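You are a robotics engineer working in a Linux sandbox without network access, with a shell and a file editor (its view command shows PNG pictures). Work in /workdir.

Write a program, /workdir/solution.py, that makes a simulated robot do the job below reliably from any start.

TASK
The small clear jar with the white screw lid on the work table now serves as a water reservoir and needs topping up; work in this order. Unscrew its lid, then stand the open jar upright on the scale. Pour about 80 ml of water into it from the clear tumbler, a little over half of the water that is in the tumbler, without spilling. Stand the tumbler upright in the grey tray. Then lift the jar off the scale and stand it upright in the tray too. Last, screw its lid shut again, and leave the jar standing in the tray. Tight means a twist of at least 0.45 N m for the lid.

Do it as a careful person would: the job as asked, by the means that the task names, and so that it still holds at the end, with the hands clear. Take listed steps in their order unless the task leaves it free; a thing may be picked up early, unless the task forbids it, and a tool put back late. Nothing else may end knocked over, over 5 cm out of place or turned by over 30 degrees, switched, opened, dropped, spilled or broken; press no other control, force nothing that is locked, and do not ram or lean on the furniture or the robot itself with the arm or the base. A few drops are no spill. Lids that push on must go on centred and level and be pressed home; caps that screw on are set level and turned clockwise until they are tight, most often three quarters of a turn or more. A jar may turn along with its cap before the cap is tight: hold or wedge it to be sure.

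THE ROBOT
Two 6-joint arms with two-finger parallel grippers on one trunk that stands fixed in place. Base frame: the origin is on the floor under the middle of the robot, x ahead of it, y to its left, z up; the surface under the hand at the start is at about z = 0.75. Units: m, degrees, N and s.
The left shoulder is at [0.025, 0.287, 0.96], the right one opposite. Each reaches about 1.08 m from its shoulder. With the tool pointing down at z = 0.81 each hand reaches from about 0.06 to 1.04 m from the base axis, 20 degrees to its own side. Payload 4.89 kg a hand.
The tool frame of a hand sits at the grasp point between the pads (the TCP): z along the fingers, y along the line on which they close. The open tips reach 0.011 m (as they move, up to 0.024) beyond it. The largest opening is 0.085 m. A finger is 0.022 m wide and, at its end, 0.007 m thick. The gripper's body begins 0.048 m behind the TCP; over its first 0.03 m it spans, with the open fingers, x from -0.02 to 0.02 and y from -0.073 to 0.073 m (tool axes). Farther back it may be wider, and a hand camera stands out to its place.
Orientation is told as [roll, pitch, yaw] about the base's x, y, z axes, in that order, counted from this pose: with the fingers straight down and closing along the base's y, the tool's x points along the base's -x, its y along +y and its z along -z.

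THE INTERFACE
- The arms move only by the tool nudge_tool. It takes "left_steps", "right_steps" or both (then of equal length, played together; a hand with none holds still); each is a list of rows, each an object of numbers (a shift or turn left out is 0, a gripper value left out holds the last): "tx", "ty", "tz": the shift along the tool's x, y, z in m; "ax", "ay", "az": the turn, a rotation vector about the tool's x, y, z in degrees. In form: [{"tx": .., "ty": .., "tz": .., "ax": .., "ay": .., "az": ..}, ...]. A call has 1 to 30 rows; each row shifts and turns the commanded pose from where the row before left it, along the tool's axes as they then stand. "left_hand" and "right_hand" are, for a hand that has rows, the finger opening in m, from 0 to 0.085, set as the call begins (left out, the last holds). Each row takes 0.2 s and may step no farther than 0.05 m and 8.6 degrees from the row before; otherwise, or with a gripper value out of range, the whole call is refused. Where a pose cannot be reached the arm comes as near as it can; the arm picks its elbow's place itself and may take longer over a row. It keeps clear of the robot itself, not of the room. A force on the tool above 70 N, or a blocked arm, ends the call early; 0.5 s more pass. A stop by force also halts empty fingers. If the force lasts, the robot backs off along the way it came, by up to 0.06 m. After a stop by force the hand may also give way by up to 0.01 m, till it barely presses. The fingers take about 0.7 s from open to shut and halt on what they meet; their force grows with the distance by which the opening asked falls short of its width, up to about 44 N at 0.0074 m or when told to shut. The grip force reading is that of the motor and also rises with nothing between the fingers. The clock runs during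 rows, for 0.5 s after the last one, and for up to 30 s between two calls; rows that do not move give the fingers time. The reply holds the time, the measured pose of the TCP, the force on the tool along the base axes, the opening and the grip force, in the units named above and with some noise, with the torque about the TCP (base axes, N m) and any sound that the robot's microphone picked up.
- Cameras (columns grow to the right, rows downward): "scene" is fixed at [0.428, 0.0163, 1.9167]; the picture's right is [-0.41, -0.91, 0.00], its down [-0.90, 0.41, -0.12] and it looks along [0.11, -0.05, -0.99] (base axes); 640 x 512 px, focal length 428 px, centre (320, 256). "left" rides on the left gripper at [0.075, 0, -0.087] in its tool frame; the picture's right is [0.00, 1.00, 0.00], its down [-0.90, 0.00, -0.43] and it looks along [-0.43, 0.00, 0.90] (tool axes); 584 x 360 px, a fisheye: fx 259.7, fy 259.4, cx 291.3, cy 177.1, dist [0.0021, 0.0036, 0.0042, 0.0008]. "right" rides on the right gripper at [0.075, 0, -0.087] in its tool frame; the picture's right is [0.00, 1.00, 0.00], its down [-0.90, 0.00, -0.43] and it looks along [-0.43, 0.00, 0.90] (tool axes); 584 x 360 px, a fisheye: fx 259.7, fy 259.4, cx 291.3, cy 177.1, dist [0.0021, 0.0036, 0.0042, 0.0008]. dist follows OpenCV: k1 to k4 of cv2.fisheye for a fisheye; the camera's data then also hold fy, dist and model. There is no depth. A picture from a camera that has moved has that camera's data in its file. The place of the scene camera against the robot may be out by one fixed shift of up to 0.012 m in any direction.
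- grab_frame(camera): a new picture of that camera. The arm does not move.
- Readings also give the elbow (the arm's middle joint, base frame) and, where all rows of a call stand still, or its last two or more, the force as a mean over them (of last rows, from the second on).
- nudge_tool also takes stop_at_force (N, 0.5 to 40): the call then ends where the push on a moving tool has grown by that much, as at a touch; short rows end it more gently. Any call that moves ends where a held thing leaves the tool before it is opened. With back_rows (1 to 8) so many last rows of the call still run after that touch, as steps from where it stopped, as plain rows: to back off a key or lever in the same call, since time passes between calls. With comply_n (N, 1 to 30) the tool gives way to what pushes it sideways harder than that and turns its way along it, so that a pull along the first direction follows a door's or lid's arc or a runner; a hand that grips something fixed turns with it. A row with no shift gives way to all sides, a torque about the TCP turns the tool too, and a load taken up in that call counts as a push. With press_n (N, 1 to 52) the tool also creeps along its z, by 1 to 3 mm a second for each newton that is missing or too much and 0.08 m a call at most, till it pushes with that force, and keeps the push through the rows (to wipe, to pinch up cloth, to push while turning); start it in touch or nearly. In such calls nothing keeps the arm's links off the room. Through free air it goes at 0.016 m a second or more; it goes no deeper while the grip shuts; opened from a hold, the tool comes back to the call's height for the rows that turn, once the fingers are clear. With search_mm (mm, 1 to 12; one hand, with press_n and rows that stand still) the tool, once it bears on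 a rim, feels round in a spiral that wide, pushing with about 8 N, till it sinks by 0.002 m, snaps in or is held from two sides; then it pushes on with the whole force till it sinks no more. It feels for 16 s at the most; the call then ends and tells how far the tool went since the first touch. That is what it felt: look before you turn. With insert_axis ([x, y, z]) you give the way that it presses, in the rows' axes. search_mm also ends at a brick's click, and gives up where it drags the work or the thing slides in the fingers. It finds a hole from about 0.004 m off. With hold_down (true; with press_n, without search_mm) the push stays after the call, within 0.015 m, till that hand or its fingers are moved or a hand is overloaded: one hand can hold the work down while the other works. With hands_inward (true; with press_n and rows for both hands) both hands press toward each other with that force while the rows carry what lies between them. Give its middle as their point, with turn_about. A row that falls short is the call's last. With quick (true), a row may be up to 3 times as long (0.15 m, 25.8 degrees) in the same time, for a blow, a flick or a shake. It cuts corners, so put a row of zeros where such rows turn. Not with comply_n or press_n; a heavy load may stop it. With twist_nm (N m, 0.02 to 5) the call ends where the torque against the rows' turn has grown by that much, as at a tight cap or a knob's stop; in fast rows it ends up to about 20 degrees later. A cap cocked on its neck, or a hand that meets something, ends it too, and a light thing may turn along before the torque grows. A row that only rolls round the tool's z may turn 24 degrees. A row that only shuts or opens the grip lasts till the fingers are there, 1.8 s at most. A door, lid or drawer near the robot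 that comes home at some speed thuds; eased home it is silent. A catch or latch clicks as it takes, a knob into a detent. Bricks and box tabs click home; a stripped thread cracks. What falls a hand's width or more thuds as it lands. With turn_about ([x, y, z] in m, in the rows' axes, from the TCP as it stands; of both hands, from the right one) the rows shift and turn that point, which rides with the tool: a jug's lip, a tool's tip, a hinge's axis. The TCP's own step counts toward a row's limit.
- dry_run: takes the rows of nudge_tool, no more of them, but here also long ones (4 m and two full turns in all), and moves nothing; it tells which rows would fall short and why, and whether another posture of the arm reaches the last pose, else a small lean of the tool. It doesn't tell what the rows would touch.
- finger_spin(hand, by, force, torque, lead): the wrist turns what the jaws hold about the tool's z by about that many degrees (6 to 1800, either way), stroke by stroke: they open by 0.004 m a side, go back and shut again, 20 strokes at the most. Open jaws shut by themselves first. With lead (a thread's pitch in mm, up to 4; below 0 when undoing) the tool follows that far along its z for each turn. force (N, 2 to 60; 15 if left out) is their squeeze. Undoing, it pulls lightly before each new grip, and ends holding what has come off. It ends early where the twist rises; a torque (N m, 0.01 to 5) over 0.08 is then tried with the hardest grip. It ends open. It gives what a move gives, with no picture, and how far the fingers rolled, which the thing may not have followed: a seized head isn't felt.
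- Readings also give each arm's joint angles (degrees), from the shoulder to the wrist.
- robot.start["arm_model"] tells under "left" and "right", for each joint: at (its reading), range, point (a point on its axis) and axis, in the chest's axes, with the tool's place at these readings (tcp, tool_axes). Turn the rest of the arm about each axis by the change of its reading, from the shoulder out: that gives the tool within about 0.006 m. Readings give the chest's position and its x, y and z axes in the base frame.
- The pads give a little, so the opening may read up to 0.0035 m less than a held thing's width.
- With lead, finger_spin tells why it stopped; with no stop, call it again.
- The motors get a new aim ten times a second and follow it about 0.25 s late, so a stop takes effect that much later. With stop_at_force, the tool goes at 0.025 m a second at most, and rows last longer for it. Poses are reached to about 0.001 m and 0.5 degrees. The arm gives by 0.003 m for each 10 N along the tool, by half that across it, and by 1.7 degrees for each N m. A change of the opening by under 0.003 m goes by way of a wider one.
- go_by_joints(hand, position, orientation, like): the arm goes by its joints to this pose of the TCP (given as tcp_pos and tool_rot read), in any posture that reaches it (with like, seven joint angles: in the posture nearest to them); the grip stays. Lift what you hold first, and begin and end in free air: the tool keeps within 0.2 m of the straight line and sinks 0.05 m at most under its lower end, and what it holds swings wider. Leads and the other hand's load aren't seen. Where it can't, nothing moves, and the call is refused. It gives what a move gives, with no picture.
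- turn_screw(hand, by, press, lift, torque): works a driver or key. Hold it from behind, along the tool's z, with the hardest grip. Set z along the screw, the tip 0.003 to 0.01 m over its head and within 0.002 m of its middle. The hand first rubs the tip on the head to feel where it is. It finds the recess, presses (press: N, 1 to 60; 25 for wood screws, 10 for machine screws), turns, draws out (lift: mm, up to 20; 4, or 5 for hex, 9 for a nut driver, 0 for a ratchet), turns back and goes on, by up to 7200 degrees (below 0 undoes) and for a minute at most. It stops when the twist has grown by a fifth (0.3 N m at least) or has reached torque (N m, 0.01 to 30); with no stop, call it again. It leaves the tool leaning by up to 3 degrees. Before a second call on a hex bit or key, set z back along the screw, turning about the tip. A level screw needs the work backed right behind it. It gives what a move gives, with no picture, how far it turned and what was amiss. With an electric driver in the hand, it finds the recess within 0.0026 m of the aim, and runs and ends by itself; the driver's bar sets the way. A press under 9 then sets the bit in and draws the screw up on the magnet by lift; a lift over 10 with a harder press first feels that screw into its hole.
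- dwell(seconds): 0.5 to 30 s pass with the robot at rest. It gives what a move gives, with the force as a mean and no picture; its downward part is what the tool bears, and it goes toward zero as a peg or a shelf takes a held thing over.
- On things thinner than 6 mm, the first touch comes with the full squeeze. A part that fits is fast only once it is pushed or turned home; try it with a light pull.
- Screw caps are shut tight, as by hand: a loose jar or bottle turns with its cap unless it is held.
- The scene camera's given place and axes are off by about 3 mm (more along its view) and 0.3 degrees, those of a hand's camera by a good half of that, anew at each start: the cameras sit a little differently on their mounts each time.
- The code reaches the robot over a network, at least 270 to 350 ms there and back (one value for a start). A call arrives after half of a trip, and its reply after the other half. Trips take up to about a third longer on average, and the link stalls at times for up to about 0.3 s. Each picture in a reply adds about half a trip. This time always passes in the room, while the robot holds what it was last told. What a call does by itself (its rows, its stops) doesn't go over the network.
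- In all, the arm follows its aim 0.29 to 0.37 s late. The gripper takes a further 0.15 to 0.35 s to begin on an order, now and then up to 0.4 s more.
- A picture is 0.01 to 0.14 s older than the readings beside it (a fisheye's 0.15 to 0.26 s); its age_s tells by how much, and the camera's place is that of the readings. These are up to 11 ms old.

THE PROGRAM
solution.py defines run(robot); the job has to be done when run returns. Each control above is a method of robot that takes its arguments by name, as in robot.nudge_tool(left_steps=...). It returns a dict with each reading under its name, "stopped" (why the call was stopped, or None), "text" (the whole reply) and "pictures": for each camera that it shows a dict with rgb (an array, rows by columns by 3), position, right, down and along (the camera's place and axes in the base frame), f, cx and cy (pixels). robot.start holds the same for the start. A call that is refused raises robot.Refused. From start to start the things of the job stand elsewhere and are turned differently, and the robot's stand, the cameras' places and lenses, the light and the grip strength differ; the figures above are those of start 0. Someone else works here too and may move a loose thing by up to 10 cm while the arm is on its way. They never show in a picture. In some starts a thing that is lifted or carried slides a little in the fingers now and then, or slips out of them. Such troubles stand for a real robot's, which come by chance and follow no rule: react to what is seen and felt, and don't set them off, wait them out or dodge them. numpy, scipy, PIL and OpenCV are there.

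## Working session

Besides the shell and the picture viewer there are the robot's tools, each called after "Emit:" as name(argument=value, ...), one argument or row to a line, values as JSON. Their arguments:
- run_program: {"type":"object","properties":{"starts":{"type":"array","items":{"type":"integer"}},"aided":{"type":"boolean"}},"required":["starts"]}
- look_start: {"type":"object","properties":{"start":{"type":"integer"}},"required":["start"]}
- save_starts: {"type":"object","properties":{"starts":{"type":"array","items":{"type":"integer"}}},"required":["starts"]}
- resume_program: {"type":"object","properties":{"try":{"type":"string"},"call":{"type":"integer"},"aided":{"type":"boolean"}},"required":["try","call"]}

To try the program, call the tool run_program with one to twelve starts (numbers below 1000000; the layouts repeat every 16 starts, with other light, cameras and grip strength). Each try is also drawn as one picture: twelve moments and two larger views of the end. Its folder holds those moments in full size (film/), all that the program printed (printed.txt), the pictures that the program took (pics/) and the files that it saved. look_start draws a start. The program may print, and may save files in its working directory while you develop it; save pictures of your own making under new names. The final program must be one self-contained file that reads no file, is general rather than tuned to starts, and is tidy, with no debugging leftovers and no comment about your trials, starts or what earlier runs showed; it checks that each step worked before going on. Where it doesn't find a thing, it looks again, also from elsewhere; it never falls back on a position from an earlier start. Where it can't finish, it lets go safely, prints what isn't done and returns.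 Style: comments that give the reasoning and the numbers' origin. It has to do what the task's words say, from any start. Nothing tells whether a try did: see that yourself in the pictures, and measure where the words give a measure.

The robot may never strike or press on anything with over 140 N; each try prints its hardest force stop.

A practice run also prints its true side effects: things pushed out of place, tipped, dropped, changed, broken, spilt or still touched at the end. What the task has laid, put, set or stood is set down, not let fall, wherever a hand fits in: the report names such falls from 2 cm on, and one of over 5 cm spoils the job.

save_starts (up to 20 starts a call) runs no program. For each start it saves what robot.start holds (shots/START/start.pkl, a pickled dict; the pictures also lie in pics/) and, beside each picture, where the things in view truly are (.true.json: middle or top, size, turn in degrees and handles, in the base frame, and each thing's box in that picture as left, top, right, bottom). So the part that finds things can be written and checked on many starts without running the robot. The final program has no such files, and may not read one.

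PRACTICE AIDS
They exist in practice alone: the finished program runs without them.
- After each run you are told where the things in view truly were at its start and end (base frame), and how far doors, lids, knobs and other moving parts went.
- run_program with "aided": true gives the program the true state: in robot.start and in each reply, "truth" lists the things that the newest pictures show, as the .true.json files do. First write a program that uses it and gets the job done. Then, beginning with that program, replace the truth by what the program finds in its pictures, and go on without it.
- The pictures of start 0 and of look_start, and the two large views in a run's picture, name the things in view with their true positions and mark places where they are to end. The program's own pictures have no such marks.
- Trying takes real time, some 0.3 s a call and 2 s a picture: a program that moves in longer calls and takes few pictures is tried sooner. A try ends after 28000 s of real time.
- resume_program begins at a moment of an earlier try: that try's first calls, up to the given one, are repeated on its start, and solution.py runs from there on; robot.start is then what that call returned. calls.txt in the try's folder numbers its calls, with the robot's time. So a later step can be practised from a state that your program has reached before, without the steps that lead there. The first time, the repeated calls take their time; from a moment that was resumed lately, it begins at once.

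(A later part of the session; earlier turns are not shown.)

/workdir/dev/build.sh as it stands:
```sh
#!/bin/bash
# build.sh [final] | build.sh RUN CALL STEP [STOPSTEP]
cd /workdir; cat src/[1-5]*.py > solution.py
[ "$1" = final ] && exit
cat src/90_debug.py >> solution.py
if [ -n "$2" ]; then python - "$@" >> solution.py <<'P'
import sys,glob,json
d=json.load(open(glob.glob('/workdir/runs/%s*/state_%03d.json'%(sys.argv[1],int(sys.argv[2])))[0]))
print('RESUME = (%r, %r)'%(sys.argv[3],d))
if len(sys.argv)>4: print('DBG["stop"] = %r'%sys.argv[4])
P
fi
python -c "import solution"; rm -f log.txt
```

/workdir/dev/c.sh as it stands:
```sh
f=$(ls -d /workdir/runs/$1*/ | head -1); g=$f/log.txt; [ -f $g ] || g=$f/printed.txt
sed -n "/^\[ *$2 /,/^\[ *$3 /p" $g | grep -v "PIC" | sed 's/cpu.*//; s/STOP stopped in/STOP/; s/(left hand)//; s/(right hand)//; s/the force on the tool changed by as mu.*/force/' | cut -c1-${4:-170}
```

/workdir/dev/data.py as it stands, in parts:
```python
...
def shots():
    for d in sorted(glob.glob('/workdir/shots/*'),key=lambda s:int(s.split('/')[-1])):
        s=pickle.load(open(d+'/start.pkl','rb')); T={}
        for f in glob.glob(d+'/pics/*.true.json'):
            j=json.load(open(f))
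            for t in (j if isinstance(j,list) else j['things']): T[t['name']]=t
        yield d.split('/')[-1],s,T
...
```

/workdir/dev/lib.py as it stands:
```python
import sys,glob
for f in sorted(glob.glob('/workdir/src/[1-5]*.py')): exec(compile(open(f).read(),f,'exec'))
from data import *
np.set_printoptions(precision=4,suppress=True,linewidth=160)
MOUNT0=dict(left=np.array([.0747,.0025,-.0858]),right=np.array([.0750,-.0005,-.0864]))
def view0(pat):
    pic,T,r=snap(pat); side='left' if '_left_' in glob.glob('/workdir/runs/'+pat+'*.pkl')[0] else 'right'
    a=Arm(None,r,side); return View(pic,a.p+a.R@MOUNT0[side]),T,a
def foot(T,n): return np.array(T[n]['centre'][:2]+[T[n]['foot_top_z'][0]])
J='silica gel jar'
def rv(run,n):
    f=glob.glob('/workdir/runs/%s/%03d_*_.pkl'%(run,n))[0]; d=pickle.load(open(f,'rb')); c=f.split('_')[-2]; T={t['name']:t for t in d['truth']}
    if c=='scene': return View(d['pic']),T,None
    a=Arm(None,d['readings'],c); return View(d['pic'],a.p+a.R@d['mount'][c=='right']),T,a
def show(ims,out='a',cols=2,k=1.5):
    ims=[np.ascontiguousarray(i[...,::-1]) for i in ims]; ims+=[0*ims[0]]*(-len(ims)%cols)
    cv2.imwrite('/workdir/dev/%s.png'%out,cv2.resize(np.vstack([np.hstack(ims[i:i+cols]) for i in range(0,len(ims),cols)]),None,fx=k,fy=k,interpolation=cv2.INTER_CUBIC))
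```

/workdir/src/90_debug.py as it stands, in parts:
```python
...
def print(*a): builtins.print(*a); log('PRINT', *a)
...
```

```bash
cd /workdir && bash dev/build.sh && python -c "
print([(n,n%16) for n in (1600,2721,3842,4965,5209,6330,7452,8573,9695,10804,11928,13051)])"
```

```text
[(1600, 0), (2721, 1), (3842, 2), (4965, 5), (5209, 9), (6330, 10), (7452, 12), (8573, 13), (9695, 15), (10804, 4), (11928, 8), (13051, 11)]
```

Emit:
run_program(
  starts=[1600,2721,3842,4965,5209,6330,7452,8573,9695,10804,11928,13051],
)

```text
start 1600: the program ran to its end; ended at 389 s after 133 calls; force stops 0; side effects: none; picture: runs/025_start1600/film.png
truly, at the start (base frame, m): silica gel jar middle [0.506, -0.427, 0.809], turned 172.0 degrees; kitchen scale pan top [0.728, 0.06, 0.768], turned -90.0 degrees; tumbler middle [0.385, 0.084, 0.796], turned 74.0 degrees; print tray top [0.937, 0.137, 0.753], turned -86.0 degrees; lid middle [0.506, -0.427, 0.864], turned 172.0 degrees; kitchen scale tare button middle [0.624, 0.005, 0.769], slid to -0.0 (shut 0.0, open 0.002); kitchen scale middle [0.71, 0.06, 0.759], turned -90.0 degrees; hex key middle [0.7, 0.26, 0.752], turned -10.0 degrees; printed gear middle [0.66, -0.13, 0.759], turned -90.0 degrees
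truly, at the end (base frame, m): silica gel jar middle [0.909, 0.1, 0.813], turned -105.0 degrees; kitchen scale pan top [0.728, 0.06, 0.768], turned -90.0 degrees; tumbler middle [0.909, 0.208, 0.8], turned 83.0 degrees; print tray top [0.937, 0.137, 0.753], turned -86.0 degrees; sanding block middle [0.66, -0.52, 0.765], turned 5.0 degrees; pliers middle [0.688, -0.408, 0.758], turned -20.0 degrees; marker pen middle [0.645, -0.66, 0.759], turned -78.0 degrees; sponge middle [0.835, -0.535, 0.766]; scrap cup middle [0.79, -0.67, 0.783], turned -90.0 degrees; printed gear middle [0.64, -0.182, 0.759], turned -56.0 degrees; printed gear middle [0.688, -0.175, 0.759], turned -73.0 degrees; printed gear middle [0.66, -0.13, 0.759], turned -90.0 degrees; rubber stamp middle [0.65, -0.8, 0.789], turned -90.0 degrees
truly, parts that move: kitchen scale tare button slides from 0 (shut) to 2 (open) mm: -0 at the start, -0 to -0 on the way, -0 at the end
Poured 78 ml of 80.
Done.

start 2721: the program ran to its end; ended at 407 s after 147 calls; force stops 0; side effects: none; picture: runs/025_start2721/film.png
truly, at the start (base frame, m): silica gel jar middle [0.401, -0.178, 0.809], turned -79.0 degrees; kitchen scale pan top [0.728, 0.11, 0.768], turned -90.0 degrees; tumbler middle [0.458, 0.12, 0.796], turned -22.0 degrees; print tray top [0.935, 0.23, 0.753], turned -90.0 degrees; lid middle [0.401, -0.178, 0.864], turned -79.0 degrees; kitchen scale tare button middle [0.624, 0.055, 0.769], slid to -0.0 (shut 0.0, open 0.002); hex key middle [0.7, 0.31, 0.752], turned -10.0 degrees; kitchen scale middle [0.71, 0.11, 0.759], turned -90.0 degrees
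truly, at the end (base frame, m): silica gel jar middle [0.908, 0.195, 0.813], turned -24.0 degrees; kitchen scale pan top [0.728, 0.11, 0.768], turned -90.0 degrees; tumbler middle [0.914, 0.302, 0.8], turned -22.0 degrees; print tray top [0.935, 0.23, 0.753], turned -90.0 degrees; sanding block middle [0.66, -0.47, 0.765], turned 5.0 degrees; pliers middle [0.688, -0.357, 0.758], turned -20.0 degrees; marker pen middle [0.645, -0.61, 0.759], turned -78.0 degrees; sponge middle [0.835, -0.485, 0.766]; scrap cup middle [0.79, -0.62, 0.783], turned -90.0 degrees; support scrap middle [0.782, -0.634, 0.76], turned -50.0 degrees; support scrap middle [0.807, -0.62, 0.76], turned -10.0 degrees; rubber stamp middle [0.65, -0.75, 0.789], turned -90.0 degrees; printed gear middle [0.64, -0.132, 0.759], turned -56.0 degrees; printed gear middle [0.688, -0.125, 0.759], turned -73.0 degrees; hex key middle [0.7, 0.31, 0.752], turned -10.0 degrees
truly, parts that move: kitchen scale tare button slides from 0 (shut) to 2 (open) mm: -0 at the start, -0 to -0 on the way, -0 at the end
Poured 79 ml of 80.
Done.

start 3842: the program ran to its end; ended at 426 s after 159 calls; force stops 0; side effects: none; picture: runs/025_start3842/film.png
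truly, at the start (base frame, m): silica gel jar middle [0.366, -0.283, 0.809], turned -3.0 degrees; kitchen scale pan top [0.728, 0.01, 0.768], turned -90.0 degrees; tumbler middle [0.468, 0.052, 0.796], turned 129.0 degrees; print tray top [0.935, 0.13, 0.753], turned -90.0 degrees; pliers middle [0.688, -0.458, 0.758], turned -20.0 degrees; lid middle [0.366, -0.283, 0.864], turned -3.0 degrees; sanding block middle [0.66, -0.57, 0.765], turned 5.0 degrees; printed gear middle [0.64, -0.232, 0.759], turned -56.0 degrees; printed gear middle [0.688, -0.225, 0.759], turned -73.0 degrees; kitchen scale tare button middle [0.624, -0.045, 0.769], slid to -0.0 (shut 0.0, open 0.002); printed gear middle [0.66, -0.18, 0.759], turned -90.0 degrees; hex key middle [0.7, 0.21, 0.752], turned -10.0 degrees; kitchen scale middle [0.71, 0.01, 0.759], turned -90.0 degrees
truly, at the end (base frame, m): silica gel jar middle [0.907, 0.1, 0.813], turned 90.0 degrees; kitchen scale pan top [0.728, 0.01, 0.768], turned -90.0 degrees; tumbler middle [0.911, 0.203, 0.8], turned 125.0 degrees; print tray top [0.935, 0.13, 0.753], turned -90.0 degrees; pliers middle [0.688, -0.458, 0.758], turned -20.0 degrees; sanding block middle [0.66, -0.57, 0.765], turned 5.0 degrees; printed gear middle [0.64, -0.232, 0.759], turned -56.0 degrees; printed gear middle [0.688, -0.225, 0.759], turned -73.0 degrees; sponge middle [0.835, -0.585, 0.766]; marker pen middle [0.645, -0.71, 0.759], turned -78.0 degrees; printed gear middle [0.66, -0.18, 0.759], turned -90.0 degrees; scrap cup middle [0.79, -0.72, 0.783], turned -90.0 degrees; printed block middle [0.835, -0.19, 0.761], turned -86.0 degrees
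truly, parts that move: kitchen scale tare button slides from 0 (shut) to 2 (open) mm: -0 at the start, -0 to -0 on the way, -0 at the end
Poured 77 ml of 80.
Done.

start 4965: the program ran to its end; ended at 360 s after 131 calls; force stops 0; side effects: none; picture: runs/025_start4965/film.png
truly, at the start (base frame, m): silica gel jar middle [0.397, -0.016, 0.809], turned 168.0 degrees; kitchen scale pan top [0.728, 0.06, 0.768], turned -90.0 degrees; tumbler middle [0.533, 0.029, 0.796], turned 180.0 degrees; print tray top [0.935, 0.18, 0.753], turned -90.0 degrees; lid middle [0.397, -0.016, 0.864], turned 168.0 degrees; hex key middle [0.7, 0.26, 0.752], turned -10.0 degrees; kitchen scale tare button middle [0.624, 0.005, 0.769], slid to -0.0 (shut 0.0, open 0.002)
truly, at the end (base frame, m): silica gel jar middle [0.905, 0.142, 0.813], turned 165.0 degrees; kitchen scale pan top [0.728, 0.06, 0.768], turned -90.0 degrees; tumbler middle [0.918, 0.262, 0.8], turned -166.0 degrees; print tray top [0.935, 0.18, 0.753], turned -90.0 degrees; sanding block middle [0.66, -0.52, 0.765], turned 5.0 degrees; pliers middle [0.688, -0.407, 0.758], turned -20.0 degrees; marker pen middle [0.645, -0.66, 0.759], turned -78.0 degrees; sponge middle [0.835, -0.535, 0.766]; scrap cup middle [0.79, -0.67, 0.783], turned -90.0 degrees; printed gear middle [0.64, -0.182, 0.759], turned -56.0 degrees; printed gear middle [0.688, -0.175, 0.759], turned -73.0 degrees; printed gear middle [0.66, -0.13, 0.759], turned -90.0 degrees; rubber stamp middle [0.65, -0.8, 0.789], turned -90.0 degrees
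truly, parts that move: kitchen scale tare button slides from 0 (shut) to 2 (open) mm: -0 at the start, -0 to -0 on the way, -0 at the end
Poured 78 ml of 80.
Done.

start 5209: the program ran to its end; ended at 387 s after 141 calls; force stops 0; side effects: none; picture: runs/025_start5209/film.png
truly, at the start (base frame, m): silica gel jar middle [0.462, 0.042, 0.809], turned -120.0 degrees; kitchen scale pan top [0.678, 0.06, 0.768], turned -90.0 degrees; tumbler middle [0.357, 0.163, 0.796], turned 156.0 degrees; print tray top [0.904, 0.127, 0.753], turned -89.0 degrees; lid middle [0.462, 0.042, 0.864], turned -120.0 degrees; printed gear middle [0.59, -0.182, 0.759], turned -56.0 degrees; printed gear middle [0.61, -0.13, 0.759], turned -90.0 degrees; printed gear middle [0.638, -0.175, 0.759], turned -73.0 degrees; kitchen scale tare button middle [0.574, 0.005, 0.769], slid to -0.0 (shut 0.0, open 0.002)
truly, at the end (base frame, m): silica gel jar middle [0.881, 0.091, 0.813], turned -166.0 degrees; kitchen scale pan top [0.678, 0.06, 0.768], turned -90.0 degrees; tumbler middle [0.889, 0.205, 0.8], turned 139.0 degrees; print tray top [0.904, 0.127, 0.753], turned -89.0 degrees; sanding block middle [0.61, -0.52, 0.765], turned 5.0 degrees; pliers middle [0.638, -0.407, 0.758], turned -20.0 degrees; sponge middle [0.785, -0.535, 0.766]; marker pen middle [0.595, -0.66, 0.759], turned -78.0 degrees; scrap cup middle [0.74, -0.67, 0.783], turned -90.0 degrees; printed gear middle [0.59, -0.182, 0.759], turned -56.0 degrees; printed gear middle [0.638, -0.175, 0.759], turned -73.0 degrees; printed gear middle [0.61, -0.13, 0.759], turned -90.0 degrees; rubber stamp middle [0.6, -0.8, 0.789], turned -90.0 degrees
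truly, parts that move: kitchen scale tare button slides from 0 (shut) to 2 (open) mm: -0 at the start, -0 to -0 on the way, -0 at the end
Poured 79 ml of 80.
Done.

start 6330: the program ran to its end; ended at 389 s after 140 calls; force stops 0; side effects: none; picture: runs/025_start6330/film.png
truly, at the start (base frame, m): silica gel jar middle [0.593, -0.053, 0.809], turned 173.0 degrees; kitchen scale pan top [0.778, 0.01, 0.768], turned -90.0 degrees; tumbler middle [0.411, 0.053, 0.796], turned -67.0 degrees; print tray top [0.985, 0.13, 0.753], turned -90.0 degrees; lid middle [0.593, -0.053, 0.864], turned 173.0 degrees
truly, at the end (base frame, m): silica gel jar middle [0.959, 0.092, 0.813], turned -156.0 degrees; kitchen scale pan top [0.778, 0.01, 0.768], turned -90.0 degrees; tumbler middle [0.966, 0.209, 0.8], turned -63.0 degrees; print tray top [0.985, 0.13, 0.753], turned -90.0 degrees; pliers middle [0.738, -0.457, 0.758], turned -20.0 degrees; sanding block middle [0.71, -0.57, 0.765], turned 5.0 degrees; printed gear middle [0.69, -0.232, 0.759], turned -56.0 degrees; printed gear middle [0.738, -0.225, 0.759], turned -73.0 degrees; printed gear middle [0.71, -0.18, 0.759], turned -90.0 degrees; sponge middle [0.885, -0.585, 0.766]; scrap cup middle [0.84, -0.72, 0.783], turned -90.0 degrees
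truly, parts that move: kitchen scale tare button slides from 0 (shut) to 2 (open) mm: -0 at the start, -0 to -0 on the way, -0 at the end
Poured 78 ml of 80.
Done.

start 7452: the program ran to its end; ended at 410 s after 145 calls; force stops 0; side effects: none; picture: runs/025_start7452/film.png
truly, at the start (base frame, m): silica gel jar middle [0.397, -0.326, 0.809], turned 172.0 degrees; kitchen scale pan top [0.728, 0.06, 0.768], turned -90.0 degrees; tumbler middle [0.368, 0.049, 0.796], turned -131.0 degrees; print tray top [0.935, 0.18, 0.753], turned -90.0 degrees; lid middle [0.397, -0.326, 0.864], turned 172.0 degrees
truly, at the end (base frame, m): silica gel jar middle [0.911, 0.145, 0.813], turned -106.0 degrees; kitchen scale pan top [0.728, 0.06, 0.768], turned -90.0 degrees; tumbler middle [0.912, 0.252, 0.8], turned -106.0 degrees; print tray top [0.935, 0.18, 0.753], turned -90.0 degrees; sanding block middle [0.66, -0.52, 0.765], turned 5.0 degrees; pliers middle [0.688, -0.408, 0.758], turned -20.0 degrees; marker pen middle [0.645, -0.66, 0.759], turned -78.0 degrees; sponge middle [0.835, -0.535, 0.766]; scrap cup middle [0.79, -0.67, 0.783], turned -90.0 degrees; printed gear middle [0.64, -0.182, 0.759], turned -56.0 degrees; printed gear middle [0.688, -0.175, 0.759], turned -73.0 degrees; printed gear middle [0.66, -0.13, 0.759], turned -90.0 degrees; rubber stamp middle [0.65, -0.8, 0.789], turned -90.0 degrees
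truly, parts that move: kitchen scale tare button slides from 0 (shut) to 2 (open) mm: -0 at the start, -0 to -0 on the way, -0 at the end
Poured 80 ml of 80.
Done.

start 8573: the program ran to its end; ended at 402 s after 155 calls; force stops 0; side effects: none; picture: runs/025_start8573/film.png
truly, at the start (base frame, m): silica gel jar middle [0.501, -0.207, 0.809], turned -143.0 degrees; kitchen scale pan top [0.778, 0.01, 0.768], turned -90.0 degrees; tumbler middle [0.557, 0.004, 0.796], turned -173.0 degrees; print tray top [1.002, 0.027, 0.753], turned 86.0 degrees; lid middle [0.501, -0.207, 0.864], turned -143.0 degrees; kitchen scale tare button middle [0.674, -0.045, 0.769], slid to -0.0 (shut 0.0, open 0.002); hex key middle [0.75, 0.21, 0.752], turned -10.0 degrees; printed gear middle [0.69, -0.232, 0.759], turned -56.0 degrees; kitchen scale middle [0.76, 0.01, 0.759], turned -90.0 degrees
truly, at the end (base frame, m): silica gel jar middle [0.971, -0.009, 0.813], turned -72.0 degrees; kitchen scale pan top [0.778, 0.01, 0.768], turned -90.0 degrees; tumbler middle [0.987, 0.1, 0.8], turned -164.0 degrees; print tray top [1.002, 0.027, 0.753], turned 87.0 degrees; pliers middle [0.738, -0.457, 0.758], turned -20.0 degrees; sanding block middle [0.71, -0.57, 0.765], turned 5.0 degrees; printed gear middle [0.69, -0.232, 0.759], turned -56.0 degrees; printed gear middle [0.738, -0.225, 0.759], turned -73.0 degrees; marker pen middle [0.695, -0.71, 0.759], turned -78.0 degrees; printed gear middle [0.71, -0.18, 0.759], turned -90.0 degrees; sponge middle [0.885, -0.585, 0.766]; scrap cup middle [0.84, -0.72, 0.783], turned -90.0 degrees
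truly, parts that move: kitchen scale tare button slides from 0 (shut) to 2 (open) mm: -0 at the start, -0 to -0 on the way, -0 at the end
Poured 79 ml of 80.
Done.

start 9695: the program ran to its end; ended at 511 s after 201 calls; force stops 0; side effects: none; picture: runs/025_start9695/film.png
truly, at the start (base frame, m): silica gel jar middle [0.439, -0.265, 0.809], turned -140.0 degrees; kitchen scale pan top [0.778, 0.06, 0.768], turned -90.0 degrees; tumbler middle [0.488, 0.086, 0.796], turned -111.0 degrees; print tray top [0.985, 0.18, 0.753], turned -90.0 degrees; lid middle [0.439, -0.265, 0.864], turned -140.0 degrees; kitchen scale tare button middle [0.674, 0.005, 0.769], slid to -0.0 (shut 0.0, open 0.002)
truly, at the end (base frame, m): silica gel jar middle [0.954, 0.145, 0.813], turned -90.0 degrees; kitchen scale pan top [0.778, 0.06, 0.768], turned -90.0 degrees; tumbler middle [0.962, 0.255, 0.8], turned -112.0 degrees; print tray top [0.985, 0.18, 0.753], turned -90.0 degrees; sanding block middle [0.71, -0.52, 0.765], turned 5.0 degrees; pliers middle [0.738, -0.408, 0.758], turned -20.0 degrees; marker pen middle [0.695, -0.66, 0.759], turned -78.0 degrees; sponge middle [0.885, -0.535, 0.766]; printed gear middle [0.69, -0.182, 0.759], turned -56.0 degrees; scrap cup middle [0.84, -0.67, 0.783], turned -90.0 degrees; printed gear middle [0.738, -0.175, 0.759], turned -73.0 degrees; support scrap middle [0.832, -0.684, 0.76], turned -50.0 degrees; support scrap middle [0.857, -0.67, 0.76], turned -10.0 degrees; printed gear middle [0.71, -0.13, 0.759], turned -90.0 degrees
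truly, parts that move: kitchen scale tare button slides from 0 (shut) to 2 (open) mm: -0 at the start, -0 to -0 on the way, -0 at the end
The jar slipped; taking it again.
Poured 79 ml of 80.
The jar slipped; taking it again.
The jar slipped; taking it again.
The lid slipped; taking it again.
Done.

start 10804: the program ran to its end; ended at 382 s after 135 calls; force stops 0; side effects: none; picture: runs/025_start10804/film.png
truly, at the start (base frame, m): silica gel jar middle [0.54, -0.245, 0.809], turned -50.0 degrees; kitchen scale pan top [0.728, 0.01, 0.768], turned -90.0 degrees; tumbler middle [0.453, -0.025, 0.796], turned 68.0 degrees; print tray top [0.957, 0.087, 0.753], turned -84.0 degrees; lid middle [0.54, -0.245, 0.864], turned -50.0 degrees; pliers middle [0.688, -0.457, 0.758], turned -20.0 degrees; printed gear middle [0.64, -0.232, 0.759], turned -56.0 degrees
truly, at the end (base frame, m): silica gel jar middle [0.932, 0.046, 0.813], turned 24.0 degrees; kitchen scale pan top [0.728, 0.01, 0.768], turned -90.0 degrees; tumbler middle [0.93, 0.158, 0.8], turned 83.0 degrees; print tray top [0.957, 0.087, 0.753], turned -84.0 degrees; pliers middle [0.688, -0.457, 0.758], turned -20.0 degrees; sanding block middle [0.66, -0.57, 0.765], turned 5.0 degrees; printed gear middle [0.64, -0.232, 0.759], turned -56.0 degrees; printed gear middle [0.688, -0.225, 0.759], turned -73.0 degrees; sponge middle [0.835, -0.585, 0.766]; marker pen middle [0.645, -0.71, 0.759], turned -78.0 degrees; printed gear middle [0.66, -0.18, 0.759], turned -90.0 degrees; scrap cup middle [0.79, -0.72, 0.783], turned -90.0 degrees; support scrap middle [0.782, -0.734, 0.76], turned -50.0 degrees; printed block middle [0.835, -0.19, 0.761], turned -86.0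 degrees
truly, parts that move: kitchen scale tare button slides from 0 (shut) to 2 (open) mm: -0 at the start, -0 to -0 on the way, -0 at the end
Poured 77 ml of 80.
Done.

start 11928: the program ran to its end; ended at 352 s after 128 calls; force stops 0; side effects: none; picture: runs/025_start11928/film.png
truly, at the start (base frame, m): silica gel jar middle [0.488, -0.085, 0.809], turned 107.0 degrees; kitchen scale pan top [0.728, 0.11, 0.768], turned -90.0 degrees; tumbler middle [0.522, 0.282, 0.796], turned -100.0 degrees; print tray top [0.953, 0.183, 0.753], turned 79.0 degrees; lid middle [0.488, -0.085, 0.864], turned 107.0 degrees; hex key middle [0.7, 0.31, 0.752], turned -10.0 degrees; printed gear middle [0.64, -0.132, 0.759], turned -56.0 degrees; printed gear middle [0.66, -0.08, 0.759], turned -90.0 degrees; printed gear middle [0.688, -0.125, 0.759], turned -73.0 degrees; kitchen scale tare button middle [0.624, 0.055, 0.769], slid to -0.0 (shut 0.0, open 0.002)
truly, at the end (base frame, m): silica gel jar middle [0.918, 0.154, 0.813], turned 105.0 degrees; kitchen scale pan top [0.728, 0.11, 0.768], turned -90.0 degrees; tumbler middle [0.942, 0.26, 0.8], turned -125.0 degrees; print tray top [0.953, 0.183, 0.753], turned 79.0 degrees; sanding block middle [0.66, -0.47, 0.765], turned 5.0 degrees; pliers middle [0.688, -0.357, 0.758], turned -20.0 degrees; marker pen middle [0.645, -0.61, 0.759], turned -78.0 degrees; sponge middle [0.835, -0.485, 0.766]; scrap cup middle [0.79, -0.62, 0.783], turned -90.0 degrees; support scrap middle [0.782, -0.634, 0.76], turned -50.0 degrees; rubber stamp middle [0.65, -0.75, 0.789], turned -90.0 degrees; printed gear middle [0.64, -0.132, 0.759], turned -56.0 degrees; printed gear middle [0.688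, -0.125, 0.759], turned -73.0 degrees; hex key middle [0.7, 0.31, 0.752], turned -10.0 degrees
truly, parts that move: kitchen scale tare button slides from 0 (shut) to 2 (open) mm: -0 at the start, -0 to -0 on the way, -0 at the end
Poured 77 ml of 80.
Done.

start 13051: the program ran to its end; ended at 416 s after 149 calls; force stops 0; side effects: none; picture: runs/025_start13051/film.png
truly, at the start (base frame, m): silica gel jar middle [0.414, -0.327, 0.809], turned -18.0 degrees; kitchen scale pan top [0.728, 0.06, 0.768], turned -90.0 degrees; tumbler middle [0.59, 0.264, 0.796], turned -173.0 degrees; print tray top [0.94, 0.192, 0.753], turned -91.0 degrees; lid middle [0.414, -0.327, 0.864], turned -18.0 degrees
truly, at the end (base frame, m): silica gel jar middle [0.908, 0.158, 0.813], turned 73.0 degrees; kitchen scale pan top [0.728, 0.06, 0.768], turned -90.0 degrees; tumbler middle [0.922, 0.266, 0.8], turned -134.0 degrees; print tray top [0.94, 0.192, 0.753], turned -91.0 degrees; sanding block middle [0.66, -0.52, 0.765], turned 5.0 degrees; pliers middle [0.688, -0.408, 0.758], turned -20.0 degrees; marker pen middle [0.645, -0.66, 0.759], turned -78.0 degrees; sponge middle [0.835, -0.535, 0.766]; scrap cup middle [0.79, -0.67, 0.783], turned -90.0 degrees; printed gear middle [0.64, -0.182, 0.759], turned -56.0 degrees; printed gear middle [0.688, -0.175, 0.759], turned -73.0 degrees; printed gear middle [0.66, -0.13, 0.759], turned -90.0 degrees; rubber stamp middle [0.65, -0.8, 0.789], turned -90.0 degrees
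truly, parts that move: kitchen scale tare button slides from 0 (shut) to 2 (open) mm: -0 at the start, -0 to -0 on the way, -0 at the end
Poured 78 ml of 80.
Done.
```

```bash
cd /workdir && for r in runs/025_*; do echo -n "$r  "; grep -B1 "tighten" $r/log.txt | grep -o "Tz [-0-9.]*" | tr '\n' ' '; grep "lid_on_jar (\[" $r/log.txt | tail -1 | sed 's/.*lid_on_jar (//' | awk -F'[],[]' '{printf "lid %s ", $4}'; grep -h "weigh" $r/log.txt | awk '{printf "%s ", $(NF-2)}'; echo -n " grips: "; grep -c choose_grip $r/log.txt | tr '\n' ' '; echo -n " hunts: "; grep -c "hunt" $r/log.txt | tr '\n' ' '; echo -n " unseen: "; grep -c "False" $r/log.txt | tr '\n' ' '; echo -n " carry stops: "; grep -c "'stop_at_force': 2}.*STOP" $r/log.txt; done; grep -n "PRINT" runs/025_start9695/log.txt
```

```text
runs/025_start10804  Tz 0.67 lid  0.8609 184 261  grips: 4  hunts: 4  unseen: 0  carry stops: 0
runs/025_start11928  Tz 0.7 lid  0.8607 184 261  grips: 4  hunts: 4  unseen: 0  carry stops: 0
runs/025_start13051  Tz 0.68 lid  0.8609 184 262  grips: 5  hunts: 4  unseen: 0  carry stops: 0
runs/025_start1600  Tz 0.73 lid  0.8606 184 262  grips: 4  hunts: 4  unseen: 0  carry stops: 0
runs/025_start2721  Tz 0.68 lid  0.8608 184 263  grips: 5  hunts: 4  unseen: 0  carry stops: 0
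runs/025_start3842  Tz 0.69 lid  0.8612 184 261  grips: 5  hunts: 4  unseen: 0  carry stops: 0
runs/025_start4965  Tz 0.69 lid  0.861 184 262  grips: 4  hunts: 4  unseen: 0  carry stops: 0
runs/025_start5209  Tz 0.69 lid  0.8605 184 263  grips: 5  hunts: 4  unseen: 0  carry stops: 0
runs/025_start6330  Tz 0.72 lid  0.8608 184 262  grips: 4  hunts: 4  unseen: 0  carry stops: 0
runs/025_start7452  Tz 0.7 lid  0.8608 184 264  grips: 5  hunts: 4  unseen: 0  carry stops: 0
runs/025_start8573  Tz 0.74 lid  0.8606 184 263  grips: 4  hunts: 4  unseen: 0  carry stops: 0
runs/025_start9695  Tz 0.77 lid  0.8605 184 263  grips: 9  hunts: 5  unseen: 1  carry stops: 0
58:[ 41 123.3] PRINT The jar slipped; taking it again.
114:[ 81 242.1] PRINT Poured 79 ml of 80.
151:[105 300.7] PRINT The jar slipped; taking it again.
172:[119 329.3] PRINT The jar slipped; taking it again.
218:[150 400.3] PRINT The lid slipped; taking it again.
286:[201 511.2] PRINT Done.
```

View /workdir/runs/025_start9695/film.png

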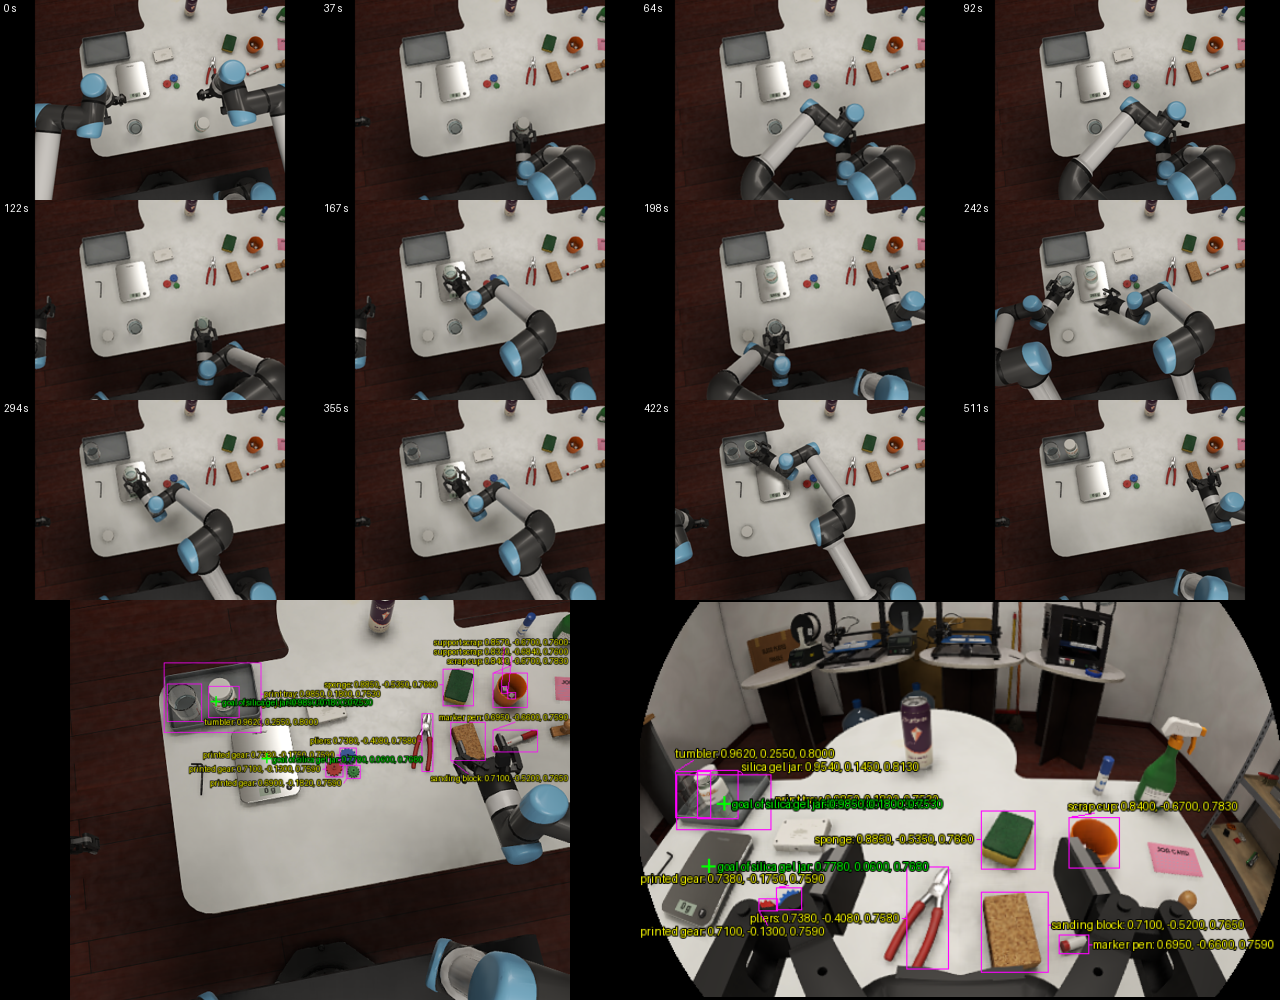

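```bash
cd /workdir && bash dev/c.sh 025_start9695 100 180 200
```

```text
[100 290.6]   R 9  p [0.7712, 0.0592, 0.8467] w 0.0854 F [0.8, 0.2, -0.4] Tz -0.02  
[101 290.6] sight ('jar', True, [0.7761, 0.0609, 0.768], [(0.4, [0.7761, 0.0609]), (0.4, [0.7761, 0.0608])]) 
[102 293.9]   R 1 {'right_hand': 0.0} p [0.7712, 0.0591, 0.8467] w 0.0699 F [0.9, 0.0, -0.6] Tz 0.01  
[103 298.9]   R 4  p [0.771, 0.0592, 0.8666] w 0.0677 F [0.6, -0.8, 0.9] Tz 0.03  
[104 300.7] dwell {'left_contact_force': [1.3, -0.1, 0.4], 'left_mean force': [0.11, 0.16, 0.24], 'right_contact_force': [-0.6, -0.3, 3.2], 'right_mean force': [-0.39, -0.24, 2.69]}
[105 300.7] search_held (0.39, 'foot', [0.7733, 0.0604, 0.7681], 'shift', [-0.0025, -0.0011, -0.0197], 'lean', [0.5, 0.2]) 
[105 300.7] PRINT The jar slipped; taking it again.
[106 303.5]   R 10 {'stop_at_force': 3.0} p [0.7709, 0.0592, 0.8665] w 0.0677 F [0.2, -0.8, 0.3] Tz -0.02 STOP row 4 : force
[107 305.0]   R 1 {'right_hand': 0.085} p [0.7708, 0.0592, 0.8665] w 0.0848 F [-0.4, 0.9, 0.8] Tz -0.01  
[108 307.3]   R 7  p [0.7064, 0.0299, 0.8806] w 0.0848 F [-0.3, -0.1, -0.4] Tz 0.01  
[109 307.3] check_scene ([[0.9866, 0.1807, 0.15], [0.7581, 0.06, -0.3]], [(0.37, [0.9713, 0.2662]), (0.37, [0.9715, 0.2662]), (0.5, [0.4887, 0.2491]), (0.5, [0.4887, 0.2491])]) 
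[109 307.3] choose_grip ('jar', 1, -156) 
[110 311.4]   R 4  p [0.7064, 0.0308, 0.9462] w 0.0848 F [0.3, -0.9, 0.0] Tz 0.01  
[111 311.4] sight ('jar', True, [0.774, 0.0606, 0.768], [(0.47, [0.7741, 0.0606]), (0.47, [0.774, 0.0606])]) 
[112 314.5]   R 5  p [0.7037, 0.0302, 0.861] w 0.0848 F [-0.2, 0.0, -0.2] Tz -0.01  
[113 314.5] sight ('jar', True, [0.7745, 0.0607, 0.768], [(0.44, [0.7745, 0.0607]), (0.44, [0.7745, 0.0606])]) 
[114 318.3]   R 9  p [0.7685, 0.0583, 0.8461] w 0.0848 F [-0.1, -0.6, 0.3] Tz -0.01  
[115 318.3] sight ('jar', True, [0.7744, 0.0607, 0.768], [(0.4, [0.7744, 0.0607]), (0.4, [0.7744, 0.0607])]) 
[116 321.8]   R 1 {'right_hand': 0.0} p [0.7685, 0.0582, 0.8461] w 0.0692 F [-0.7, -0.6, 0.0] Tz 0.0  
[117 327.5]   R 4  p [0.7694, 0.0572, 0.8677] w 0.0669 F [0.8, -0.1, 3.3] Tz 0.02  
[118 329.3] dwell {'left_contact_force': [-0.2, -0.5, -0.3], 'left_mean force': [0.0, -0.06, 0.14], 'right_contact_force': [-0.5, -0.7, 3.2], 'right_mean force': [-0.41, -0.06, 2.73]}
[119 329.3] search_held (0.42, 'foot', [0.7782, 0.0613, 0.768], 'shift', [0.0028, 0.0012, -0.0216], 'lean', [0.1, 0.1]) 
[119 329.3] PRINT The jar slipped; taking it again.
[120 332.0]   R 10 {'stop_at_force': 3.0} p [0.7695, 0.0575, 0.8682] w 0.0664 F [-0.4, 0.6, 3.0] Tz 0.02 STOP row 3 : force
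[121 333.9]   R 1 {'right_hand': 0.085} p [0.7694, 0.0575, 0.8682] w 0.0851 F [0.3, -0.5, 0.8] Tz -0.01  
[122 336.3]   R 7  p [0.7043, 0.0288, 0.8831] w 0.0851 F [0.0, 0.3, -0.1] Tz 0.0  
[123 336.3] check_scene ([[0.9866, 0.1807, 0.15], [0.7581, 0.06, -0.3]], [(0.37, [0.9713, 0.2662]), (0.37, [0.9713, 0.2662]), (0.5, [0.4887, 0.2491]), (0.5, [0.4887, 0.2491])]) 
[123 336.3] choose_grip ('jar', 1, -156) 
[124 340.3]   R 4  p [0.7104, 0.0316, 0.9475] w 0.0851 F [0.6, -0.3, -0.7] Tz 0.02  
[125 340.3] sight ('jar', True, [0.7785, 0.062, 0.768], [(0.48, [0.7786, 0.0621]), (0.48, [0.7785, 0.062])]) 
[126 343.4]   R 5  p [0.7094, 0.031, 0.86] w 0.0851 F [-0.1, 0.1, -0.3] Tz -0.02  
[127 343.4] sight ('jar', True, [0.7782, 0.0615, 0.768], [(0.48, [0.7782, 0.0615]), (0.48, [0.7782, 0.0615])]) 
[128 347.2]   R 8  p [0.7741, 0.0601, 0.8462] w 0.0851 F [-0.3, 0.3, -0.8] Tz -0.01  
[129 347.2] sight ('jar', True, [0.7787, 0.0619, 0.768], [(0.4, [0.7787, 0.0619]), (0.4, [0.7788, 0.0619])]) 
[130 350.7]   R 1 {'right_hand': 0.0} p [0.7736, 0.0595, 0.8456] w 0.0696 F [0.8, -0.3, 0.5] Tz 0.02  
[131 355.2]   R 4  p [0.7722, 0.0593, 0.8663] w 0.0696 F [0.9, 0.2, -3.3] Tz 0.0  
[132 357.0] dwell {'left_contact_force': [-0.2, 0.4, 0.5], 'left_mean force': [0.15, 0.28, -0.02], 'right_contact_force': [0.0, -0.8, -1.5], 'right_mean force': [0.07, 0.06, -2.55]}
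[133 365.8]   R 13 {'stop_at_force': 2} p [0.9505, 0.1408, 0.8654] w 0.0696 F [1.1, 0.4, -2.7] Tz -0.01  
[134 367.6] dwell {'left_contact_force': [0.2, -0.8, 0.4], 'left_mean force': [0.13, -0.09, -0.07], 'right_contact_force': [-0.5, 0.2, -2.6], 'right_mean force': [-0.09, -0.19, -2.64]}
[135 370.5]   R 10 {'stop_at_force': 5} p [0.9509, 0.1414, 0.8366] w 0.0696 F [0.5, -0.2, -3.3] Tz -0.01  
[136 373.1]   R 22 {'stop_at_force': 3.0} p [0.9499, 0.1408, 0.8319] w 0.0696 F [0.1, 0.1, 0.4] Tz 0.0 STOP row 9 : force
[137 374.6]   R 1 {'right_hand': 0.085} p [0.9499, 0.1417, 0.8317] w 0.085 F [0.1, 0.4, 1.4] Tz -0.04  
[138 374.6] sight ('jar', True, [0.9542, 0.1445, 0.754], [(0.37, [0.9542, 0.1445]), (0.37, [0.9542, 0.1445])]) 
[138 374.6] ===== shut_jar
[138 374.6] planned_strokes (15, -75, 35) 
[139 374.6] lid_on_jar (None, 'jar', [0.9542, 0.1445, 0.754]) 
[139 374.6] choose_grip ('lid', 15, -115) 
[140 382.3]   L 19  p [0.4775, 0.2399, 0.8738] w 0.0853 F [-0.2, 0.3, 0.2] Tz -0.03  
[141 382.3] sight ('lid', True, [0.4791, 0.2406, 0.75], [(0.5, [0.4791, 0.2406]), (0.5, [0.4791, 0.2407])]) 
[142 385.1]   L 4  p [0.4792, 0.2405, 0.8039] w 0.0853 F [0.3, 0.1, 1.2] Tz 0.04  
[143 385.1] sight ('lid', True, [0.4788, 0.2405, 0.75], [(0.31, [0.4788, 0.2405]), (0.31, [0.4788, 0.2405])]) 
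[144 388.9]   L 9 {'stop_at_force': 5} p [0.4789, 0.2401, 0.7729] w 0.0853 F [-0.7, 0.0, -0.5] Tz -0.01  
[145 388.9] sight ('lid', True, [0.4789, 0.2405, 0.75], [(0.29, [0.4789, 0.2405]), (0.28, [0.4789, 0.2405])]) 
[146 392.3]   L 1 {'left_hand': 0.0} p [0.4789, 0.2402, 0.7729] w 0.0609 F [-0.8, 0.1, -0.2] Tz 0.01  
[147 392.3] sight ('jar', True, [0.9543, 0.1444, 0.754], [(0.38, [0.9543, 0.1444]), (0.38, [0.9543, 0.1445])]) 
[148 394.8]   R 2  p [0.951, 0.1405, 0.8325] w 0.085 F [0.2, -0.4, 0.0] Tz -0.02  
[149 397.1]   R 1 {'right_hand': 0.0} p [0.9511, 0.1406, 0.8325] w 0.0696 F [-0.1, -0.2, 0.4] Tz -0.02  
[150 400.3]   L 27  p [0.6145, 0.2624, 0.8328] w 0.0 F [0.0, -0.1, 0.2] Tz 0.0 STOP row 11 : the held thing left the tool; the comma 
[150 400.3] PRINT The lid slipped; taking it again.
[151 402.4]   L 1 {'left_hand': 0.085} p [0.6132, 0.2628, 0.8324] w 0.0854 F [-0.4, 0.7, 0.1] Tz 0.01  
[152 405.0]   L 8  p [0.6133, 0.2626, 0.9131] w 0.0854 F [0.0, 0.2, -0.3] Tz 0.01  
[152 405.0] planned_strokes (15, -70, 35) 
[153 405.0] lid_on_jar (None, 'jar', [0.9547, 0.1441, 0.754]) 
[153 405.0] choose_grip ('lid', 15, 0) 
[154 410.4]   L 14  p [0.6143, 0.2627, 0.873] w 0.0854 F [1.0, -0.4, -0.4] Tz 0.02  
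[155 410.4] sight ('lid', False, [0.6143, 0.2627, 0.75], [(0.03, [0.6158, 0.2531]), (0.11, [0.7012, 0.2193])]) 
[156 413.6]   L 6  p [0.6129, 0.2643, 1.0006] w 0.0854 F [-0.2, -0.1, 0.3] Tz -0.01  
[160 422.0]   L 8  p [0.501, 0.3978, 1.1209] w 0.0854 F [-0.3, -0.4, 0.7] Tz -0.04  
[163 422.0] hunt ('lid', [0.5019, 0.2438], '') 
[163 422.0] choose_grip ('lid', 15, 55) 
[164 428.3]   L 11  p [0.501, 0.2445, 0.8734] w 0.0854 F [0.9, 0.0, -1.0] Tz -0.03  
[165 428.3] sight ('lid', True, [0.5016, 0.2418, 0.75], [(0.53, [0.5016, 0.2418]), (0.53, [0.5016, 0.2418])]) 
[166 431.0]   L 4  p [0.5019, 0.242, 0.8028] w 0.0854 F [0.1, -0.5, 0.7] Tz 0.0  
[167 431.0] sight ('lid', True, [0.5015, 0.2415, 0.75], [(0.31, [0.5015, 0.2415]), (0.31, [0.5015, 0.2415])]) 
[168 434.5]   L 8 {'stop_at_force': 5} p [0.5017, 0.2408, 0.7739] w 0.0854 F [0.8, 0.0, 0.1] Tz 0.0  
[169 434.5] sight ('lid', True, [0.5014, 0.2413, 0.75], [(0.22, [0.5014, 0.2413]), (0.22, [0.5014, 0.2412])]) 
[170 438.0]   L 1 {'left_hand': 0.0} p [0.5017, 0.2408, 0.7739] w 0.0599 F [-0.3, 0.4, 0.2] Tz 0.01  
[171 442.7]   L 18  p [0.9535, 0.144, 0.9168] w 0.0599 F [-1.1, -0.5, 0.1] Tz -0.02  
[172 442.7] search_held (0.44, 'foot', [0.9547, 0.1449, 0.8928], 'shift', [0.0011, 0.0007, -0.0001], 'lean', [0.3, 0.1]) 
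[173 442.7] search_held (0.39, 'foot', [0.9538, 0.1433, 0.7539], 'shift', [-0.0008, -0.0008, -0.0001], 'lean', [0.5, 0.5]) 
[174 446.5]   L 4  p [0.9537, 0.1421, 0.8993] w 0.0599 F [0.4, -0.4, -1.1] Tz 0.01  
[175 447.8]   L 2  p [0.954, 0.1439, 0.9003] w 0.0599 F [-0.2, -1.0, 0.4] Tz 0.0  
[176 449.1]   L 2  p [0.9541, 0.144, 0.9003] w 0.0599 F [-0.1, -0.4, 0.8] Tz 0.0  
[177 450.4]   L 2  p [0.9538, 0.1429, 0.9002] w 0.0599 F [-0.6, 0.3, -0.2] Tz -0.01  
[178 451.7]   L 2  p [0.9528, 0.1431, 0.9004] w 0.0599 F [0.5, 1.0, 0.1] Tz -0.02  
[179 455.7]   L 19 {'stop_at_force': 4} p [0.9533, 0.1437, 0.8874] w 0.0599 F [0.7, -0.5, 1.0] Tz -0.01 STOP row 16 : force
[179 455.7] lay_lid_on [-0.0, 0.0, 0.1096] 
[180 460.6]   L 20 {'twist_nm': 0.25} p [0.9538, 0.1468, 0.8864] w 0.0599 F [0.7, -0.7, 2.9] Tz 0.03  
```

```bash
cd /workdir/dev && cat data.py && python - <<'P'
from lib import *
allT={}
for n,st,T in shots():
    if int(n)>=16: continue
    s=np.array(T['kitchen scale pan']['top'][:2]); o=s-[.728,.06]
    t=T['print tray']
    print(n.rjust(2),'off',np.round(o,3),'jar',np.round(np.array(T[J]['centre'][:2])-o,3),'tum',np.round(np.array(T['tumbler']['centre'][:2])-o,3),'tray',np.round(np.array(t['top'][:2])-o,3),(t['yaw']+180)%180-90,'L',np.round(st['left_tcp_pos'],2),'R',np.round(st['right_tcp_pos'],2),st['left_tool_rot'][2],st['right_tool_rot'][2],'cam',np.round(st['pictures']['scene']['position'],2))
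    for k,v in T.items(): allT.setdefault(k,(np.round(np.array(v.get('centre',v.get('top'))[:2])-o,3),v.get('size')))
for k,v in allT.items(): print(k,v)
P
```

```text
import pickle,glob,json,numpy as np
def shots():
    for d in sorted(glob.glob('/workdir/shots/*'),key=lambda s:int(s.split('/')[-1])):
        s=pickle.load(open(d+'/start.pkl','rb')); T={}
        for f in glob.glob(d+'/pics/*.true.json'):
            j=json.load(open(f))
            for t in (j if isinstance(j,list) else j['things']): T[t['name']]=t
        yield d.split('/')[-1],s,T
def snap(pat):
    f=glob.glob('/workdir/runs/'+pat+'*.pkl')[0]; d=pickle.load(open(f,'rb')); return d['pic'],{t['name']:t for t in d['truth']},d['readings']
 0 off [0. 0.] jar [ 0.506 -0.427] tum [0.385 0.084] tray [0.937 0.137] 4.0 L [0.54 0.15 1.11] R [ 0.56 -0.36  1.15] 0.0 0.0 cam [0.43 0.02 1.92]
 1 off [0.   0.05] jar [ 0.401 -0.228] tum [0.458 0.07 ] tray [0.935 0.18 ] 0.0 L [0.62 0.36 1.14] R [ 0.53 -0.19  1.14] 0.0 0.0 cam [0.67 0.04 1.96]
 2 off [ 0.   -0.05] jar [ 0.366 -0.233] tum [0.468 0.102] tray [0.935 0.18 ] 0.0 L [0.53 0.19 1.14] R [ 0.53 -0.34  1.19] 0.0 0.0 cam [0.2  0.01 1.88]
 3 off [0. 0.] jar [ 0.434 -0.3  ] tum [0.48  0.128] tray [0.933 0.224] -5.0 L [0.51 0.24 1.15] R [ 0.51 -0.24  1.14] 0.0 0.0 cam [ 0.25 -0.02  1.9 ]
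 4 off [ 0.   -0.05] jar [ 0.54  -0.195] tum [0.453 0.025] tray [0.957 0.137] 6.0 L [0.53 0.19 1.17] R [ 0.53 -0.29  1.2 ] 0.0 0.0 cam [ 0.96 -0.08  1.84]
 5 off [0. 0.] jar [ 0.397 -0.016] tum [0.533 0.029] tray [0.935 0.18 ] 0.0 L [0.59 0.25 1.13] R [ 0.52 -0.21  1.13] 0.0 0.0 cam [0.66 0.18 1.9 ]
 6 off [0. 0.] jar [ 0.644 -0.302] tum [0.443 0.022] tray [0.935 0.18 ] 0.0 L [0.53 0.19 1.2 ] R [ 0.49 -0.28  1.17] 0.0 0.0 cam [ 0.27 -0.05  1.84]
 7 off [0.   0.05] jar [ 0.535 -0.309] tum [0.361 0.079] tray [0.935 0.18 ] 0.0 L [0.51 0.23 1.16] R [ 0.55 -0.26  1.19] 0.0 0.0 cam [0.23 0.12 1.87]
 8 off [0.   0.05] jar [ 0.488 -0.135] tum [0.522 0.232] tray [0.953 0.133] -11.0 L [0.49 0.27 1.11] R [ 0.53 -0.17  1.17] 0.0 0.0 cam [ 0.76 -0.12  1.88]
 9 off [-0.05  0.  ] jar [0.512 0.042] tum [0.407 0.163] tray [0.954 0.127] 1.0 L [0.49 0.26 1.2 ] R [ 0.46 -0.11  1.2 ] 0.0 0.0 cam [ 0.38 -0.01  1.91]
10 off [ 0.05 -0.05] jar [ 0.543 -0.003] tum [0.361 0.103] tray [0.935 0.18 ] 0.0 L [0.52 0.21 1.12] R [ 0.53 -0.17  1.15] 0.0 0.0 cam [ 0.38 -0.1   1.89]
11 off [0. 0.] jar [ 0.414 -0.327] tum [0.59  0.264] tray [0.94  0.192] -1.0 L [0.52 0.21 1.17] R [ 0.52 -0.21  1.11] 0.0 0.0 cam [ 0.21 -0.01  1.9 ]
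12 off [0. 0.] jar [ 0.397 -0.326] tum [0.368 0.049] tray [0.935 0.18 ] 0.0 L [0.54 0.15 1.16] R [ 0.62 -0.29  1.11] 0.0 0.0 cam [ 0.43 -0.04  1.95]
13 off [ 0.05 -0.05] jar [ 0.451 -0.157] tum [0.507 0.054] tray [0.952 0.077] -4.0 L [0.57 0.16 1.14] R [ 0.56 -0.33  1.1 ] 0.0 0.0 cam [ 0.85 -0.34  1.85]
14 off [0.   0.05] jar [ 0.652 -0.262] tum [0.501 0.226] tray [0.935 0.18 ] 0.0 L [0.59 0.29 1.14] R [ 0.53 -0.18  1.11] 0.0 0.0 cam [0.36 0.07 1.83]
15 off [0.05 0.  ] jar [ 0.389 -0.265] tum [0.438 0.086] tray [0.935 0.18 ] 0.0 L [0.54 0.15 1.14] R [ 0.49 -0.28  1.15] 0.0 0.0 cam [ 0.37 -0.01  1.93]
silica gel jar (array([ 0.506, -0.427]), [0.072, 0.072, 0.118])
kitchen scale pan (array([0.728, 0.06 ]), [0.146, 0.14])
tumbler (array([0.385, 0.084]), [0.08, 0.078, 0.092])
print tray (array([0.937, 0.137]), [0.244, 0.154])
lid (array([ 0.506, -0.427]), [0.061, 0.061, 0.015])
kitchen scale tare button (array([0.624, 0.005]), None)
kitchen scale (array([0.71, 0.06]), [0.17, 0.22, 0.018])
hex key (array([0.7 , 0.26]), [0.095, 0.036, 0.005])
pliers (array([ 0.688, -0.407]), [0.173, 0.04, 0.016])
sanding block (array([ 0.66, -0.52]), [0.11, 0.062, 0.03])
printed gear (array([ 0.64 , -0.182]), [0.036, 0.035, 0.018])
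printed block (array([ 0.835, -0.14 ]), [0.11, 0.07, 0.022])
```

```bash
cd /workdir && for r in runs/021_* runs/025_*; do echo -n "${r#runs/} "; awk '/===== pour/,/===== tumbler_to_tray/' $r/log.txt | grep "  L " | grep -o " w 0.07[0-9]*" | uniq -c | awk '{printf "%s×%s ", $1,$3}'; echo; done
```

```text
021_start11 6×0.0761 
021_start13 7×0.0765 
021_start14 7×0.076 
021_start15 2×0.0761 4×0.0752 1×0.0739 
021_start16 6×0.0766 
021_start17 6×0.0756 
021_start18 5×0.0764 1×0.0757 
021_start3 7×0.0766 
021_start4 2×0.0765 4×0.0761 
021_start6 6×0.0757 
021_start7 5×0.0778 6×0.0759 
021_start8 6×0.076 
025_start10804 7×0.0763 
025_start11928 6×0.076 
025_start13051 7×0.0759 
025_start1600 6×0.0763 
025_start2721 7×0.0759 
025_start3842 2×0.0762 4×0.0759 
025_start4965 7×0.0763 
025_start5209 5×0.077 6×0.0765 
025_start6330 6×0.0759 
025_start7452 2×0.0755 4×0.075 
025_start8573 6×0.0766 
025_start9695 6×0.0759 
```

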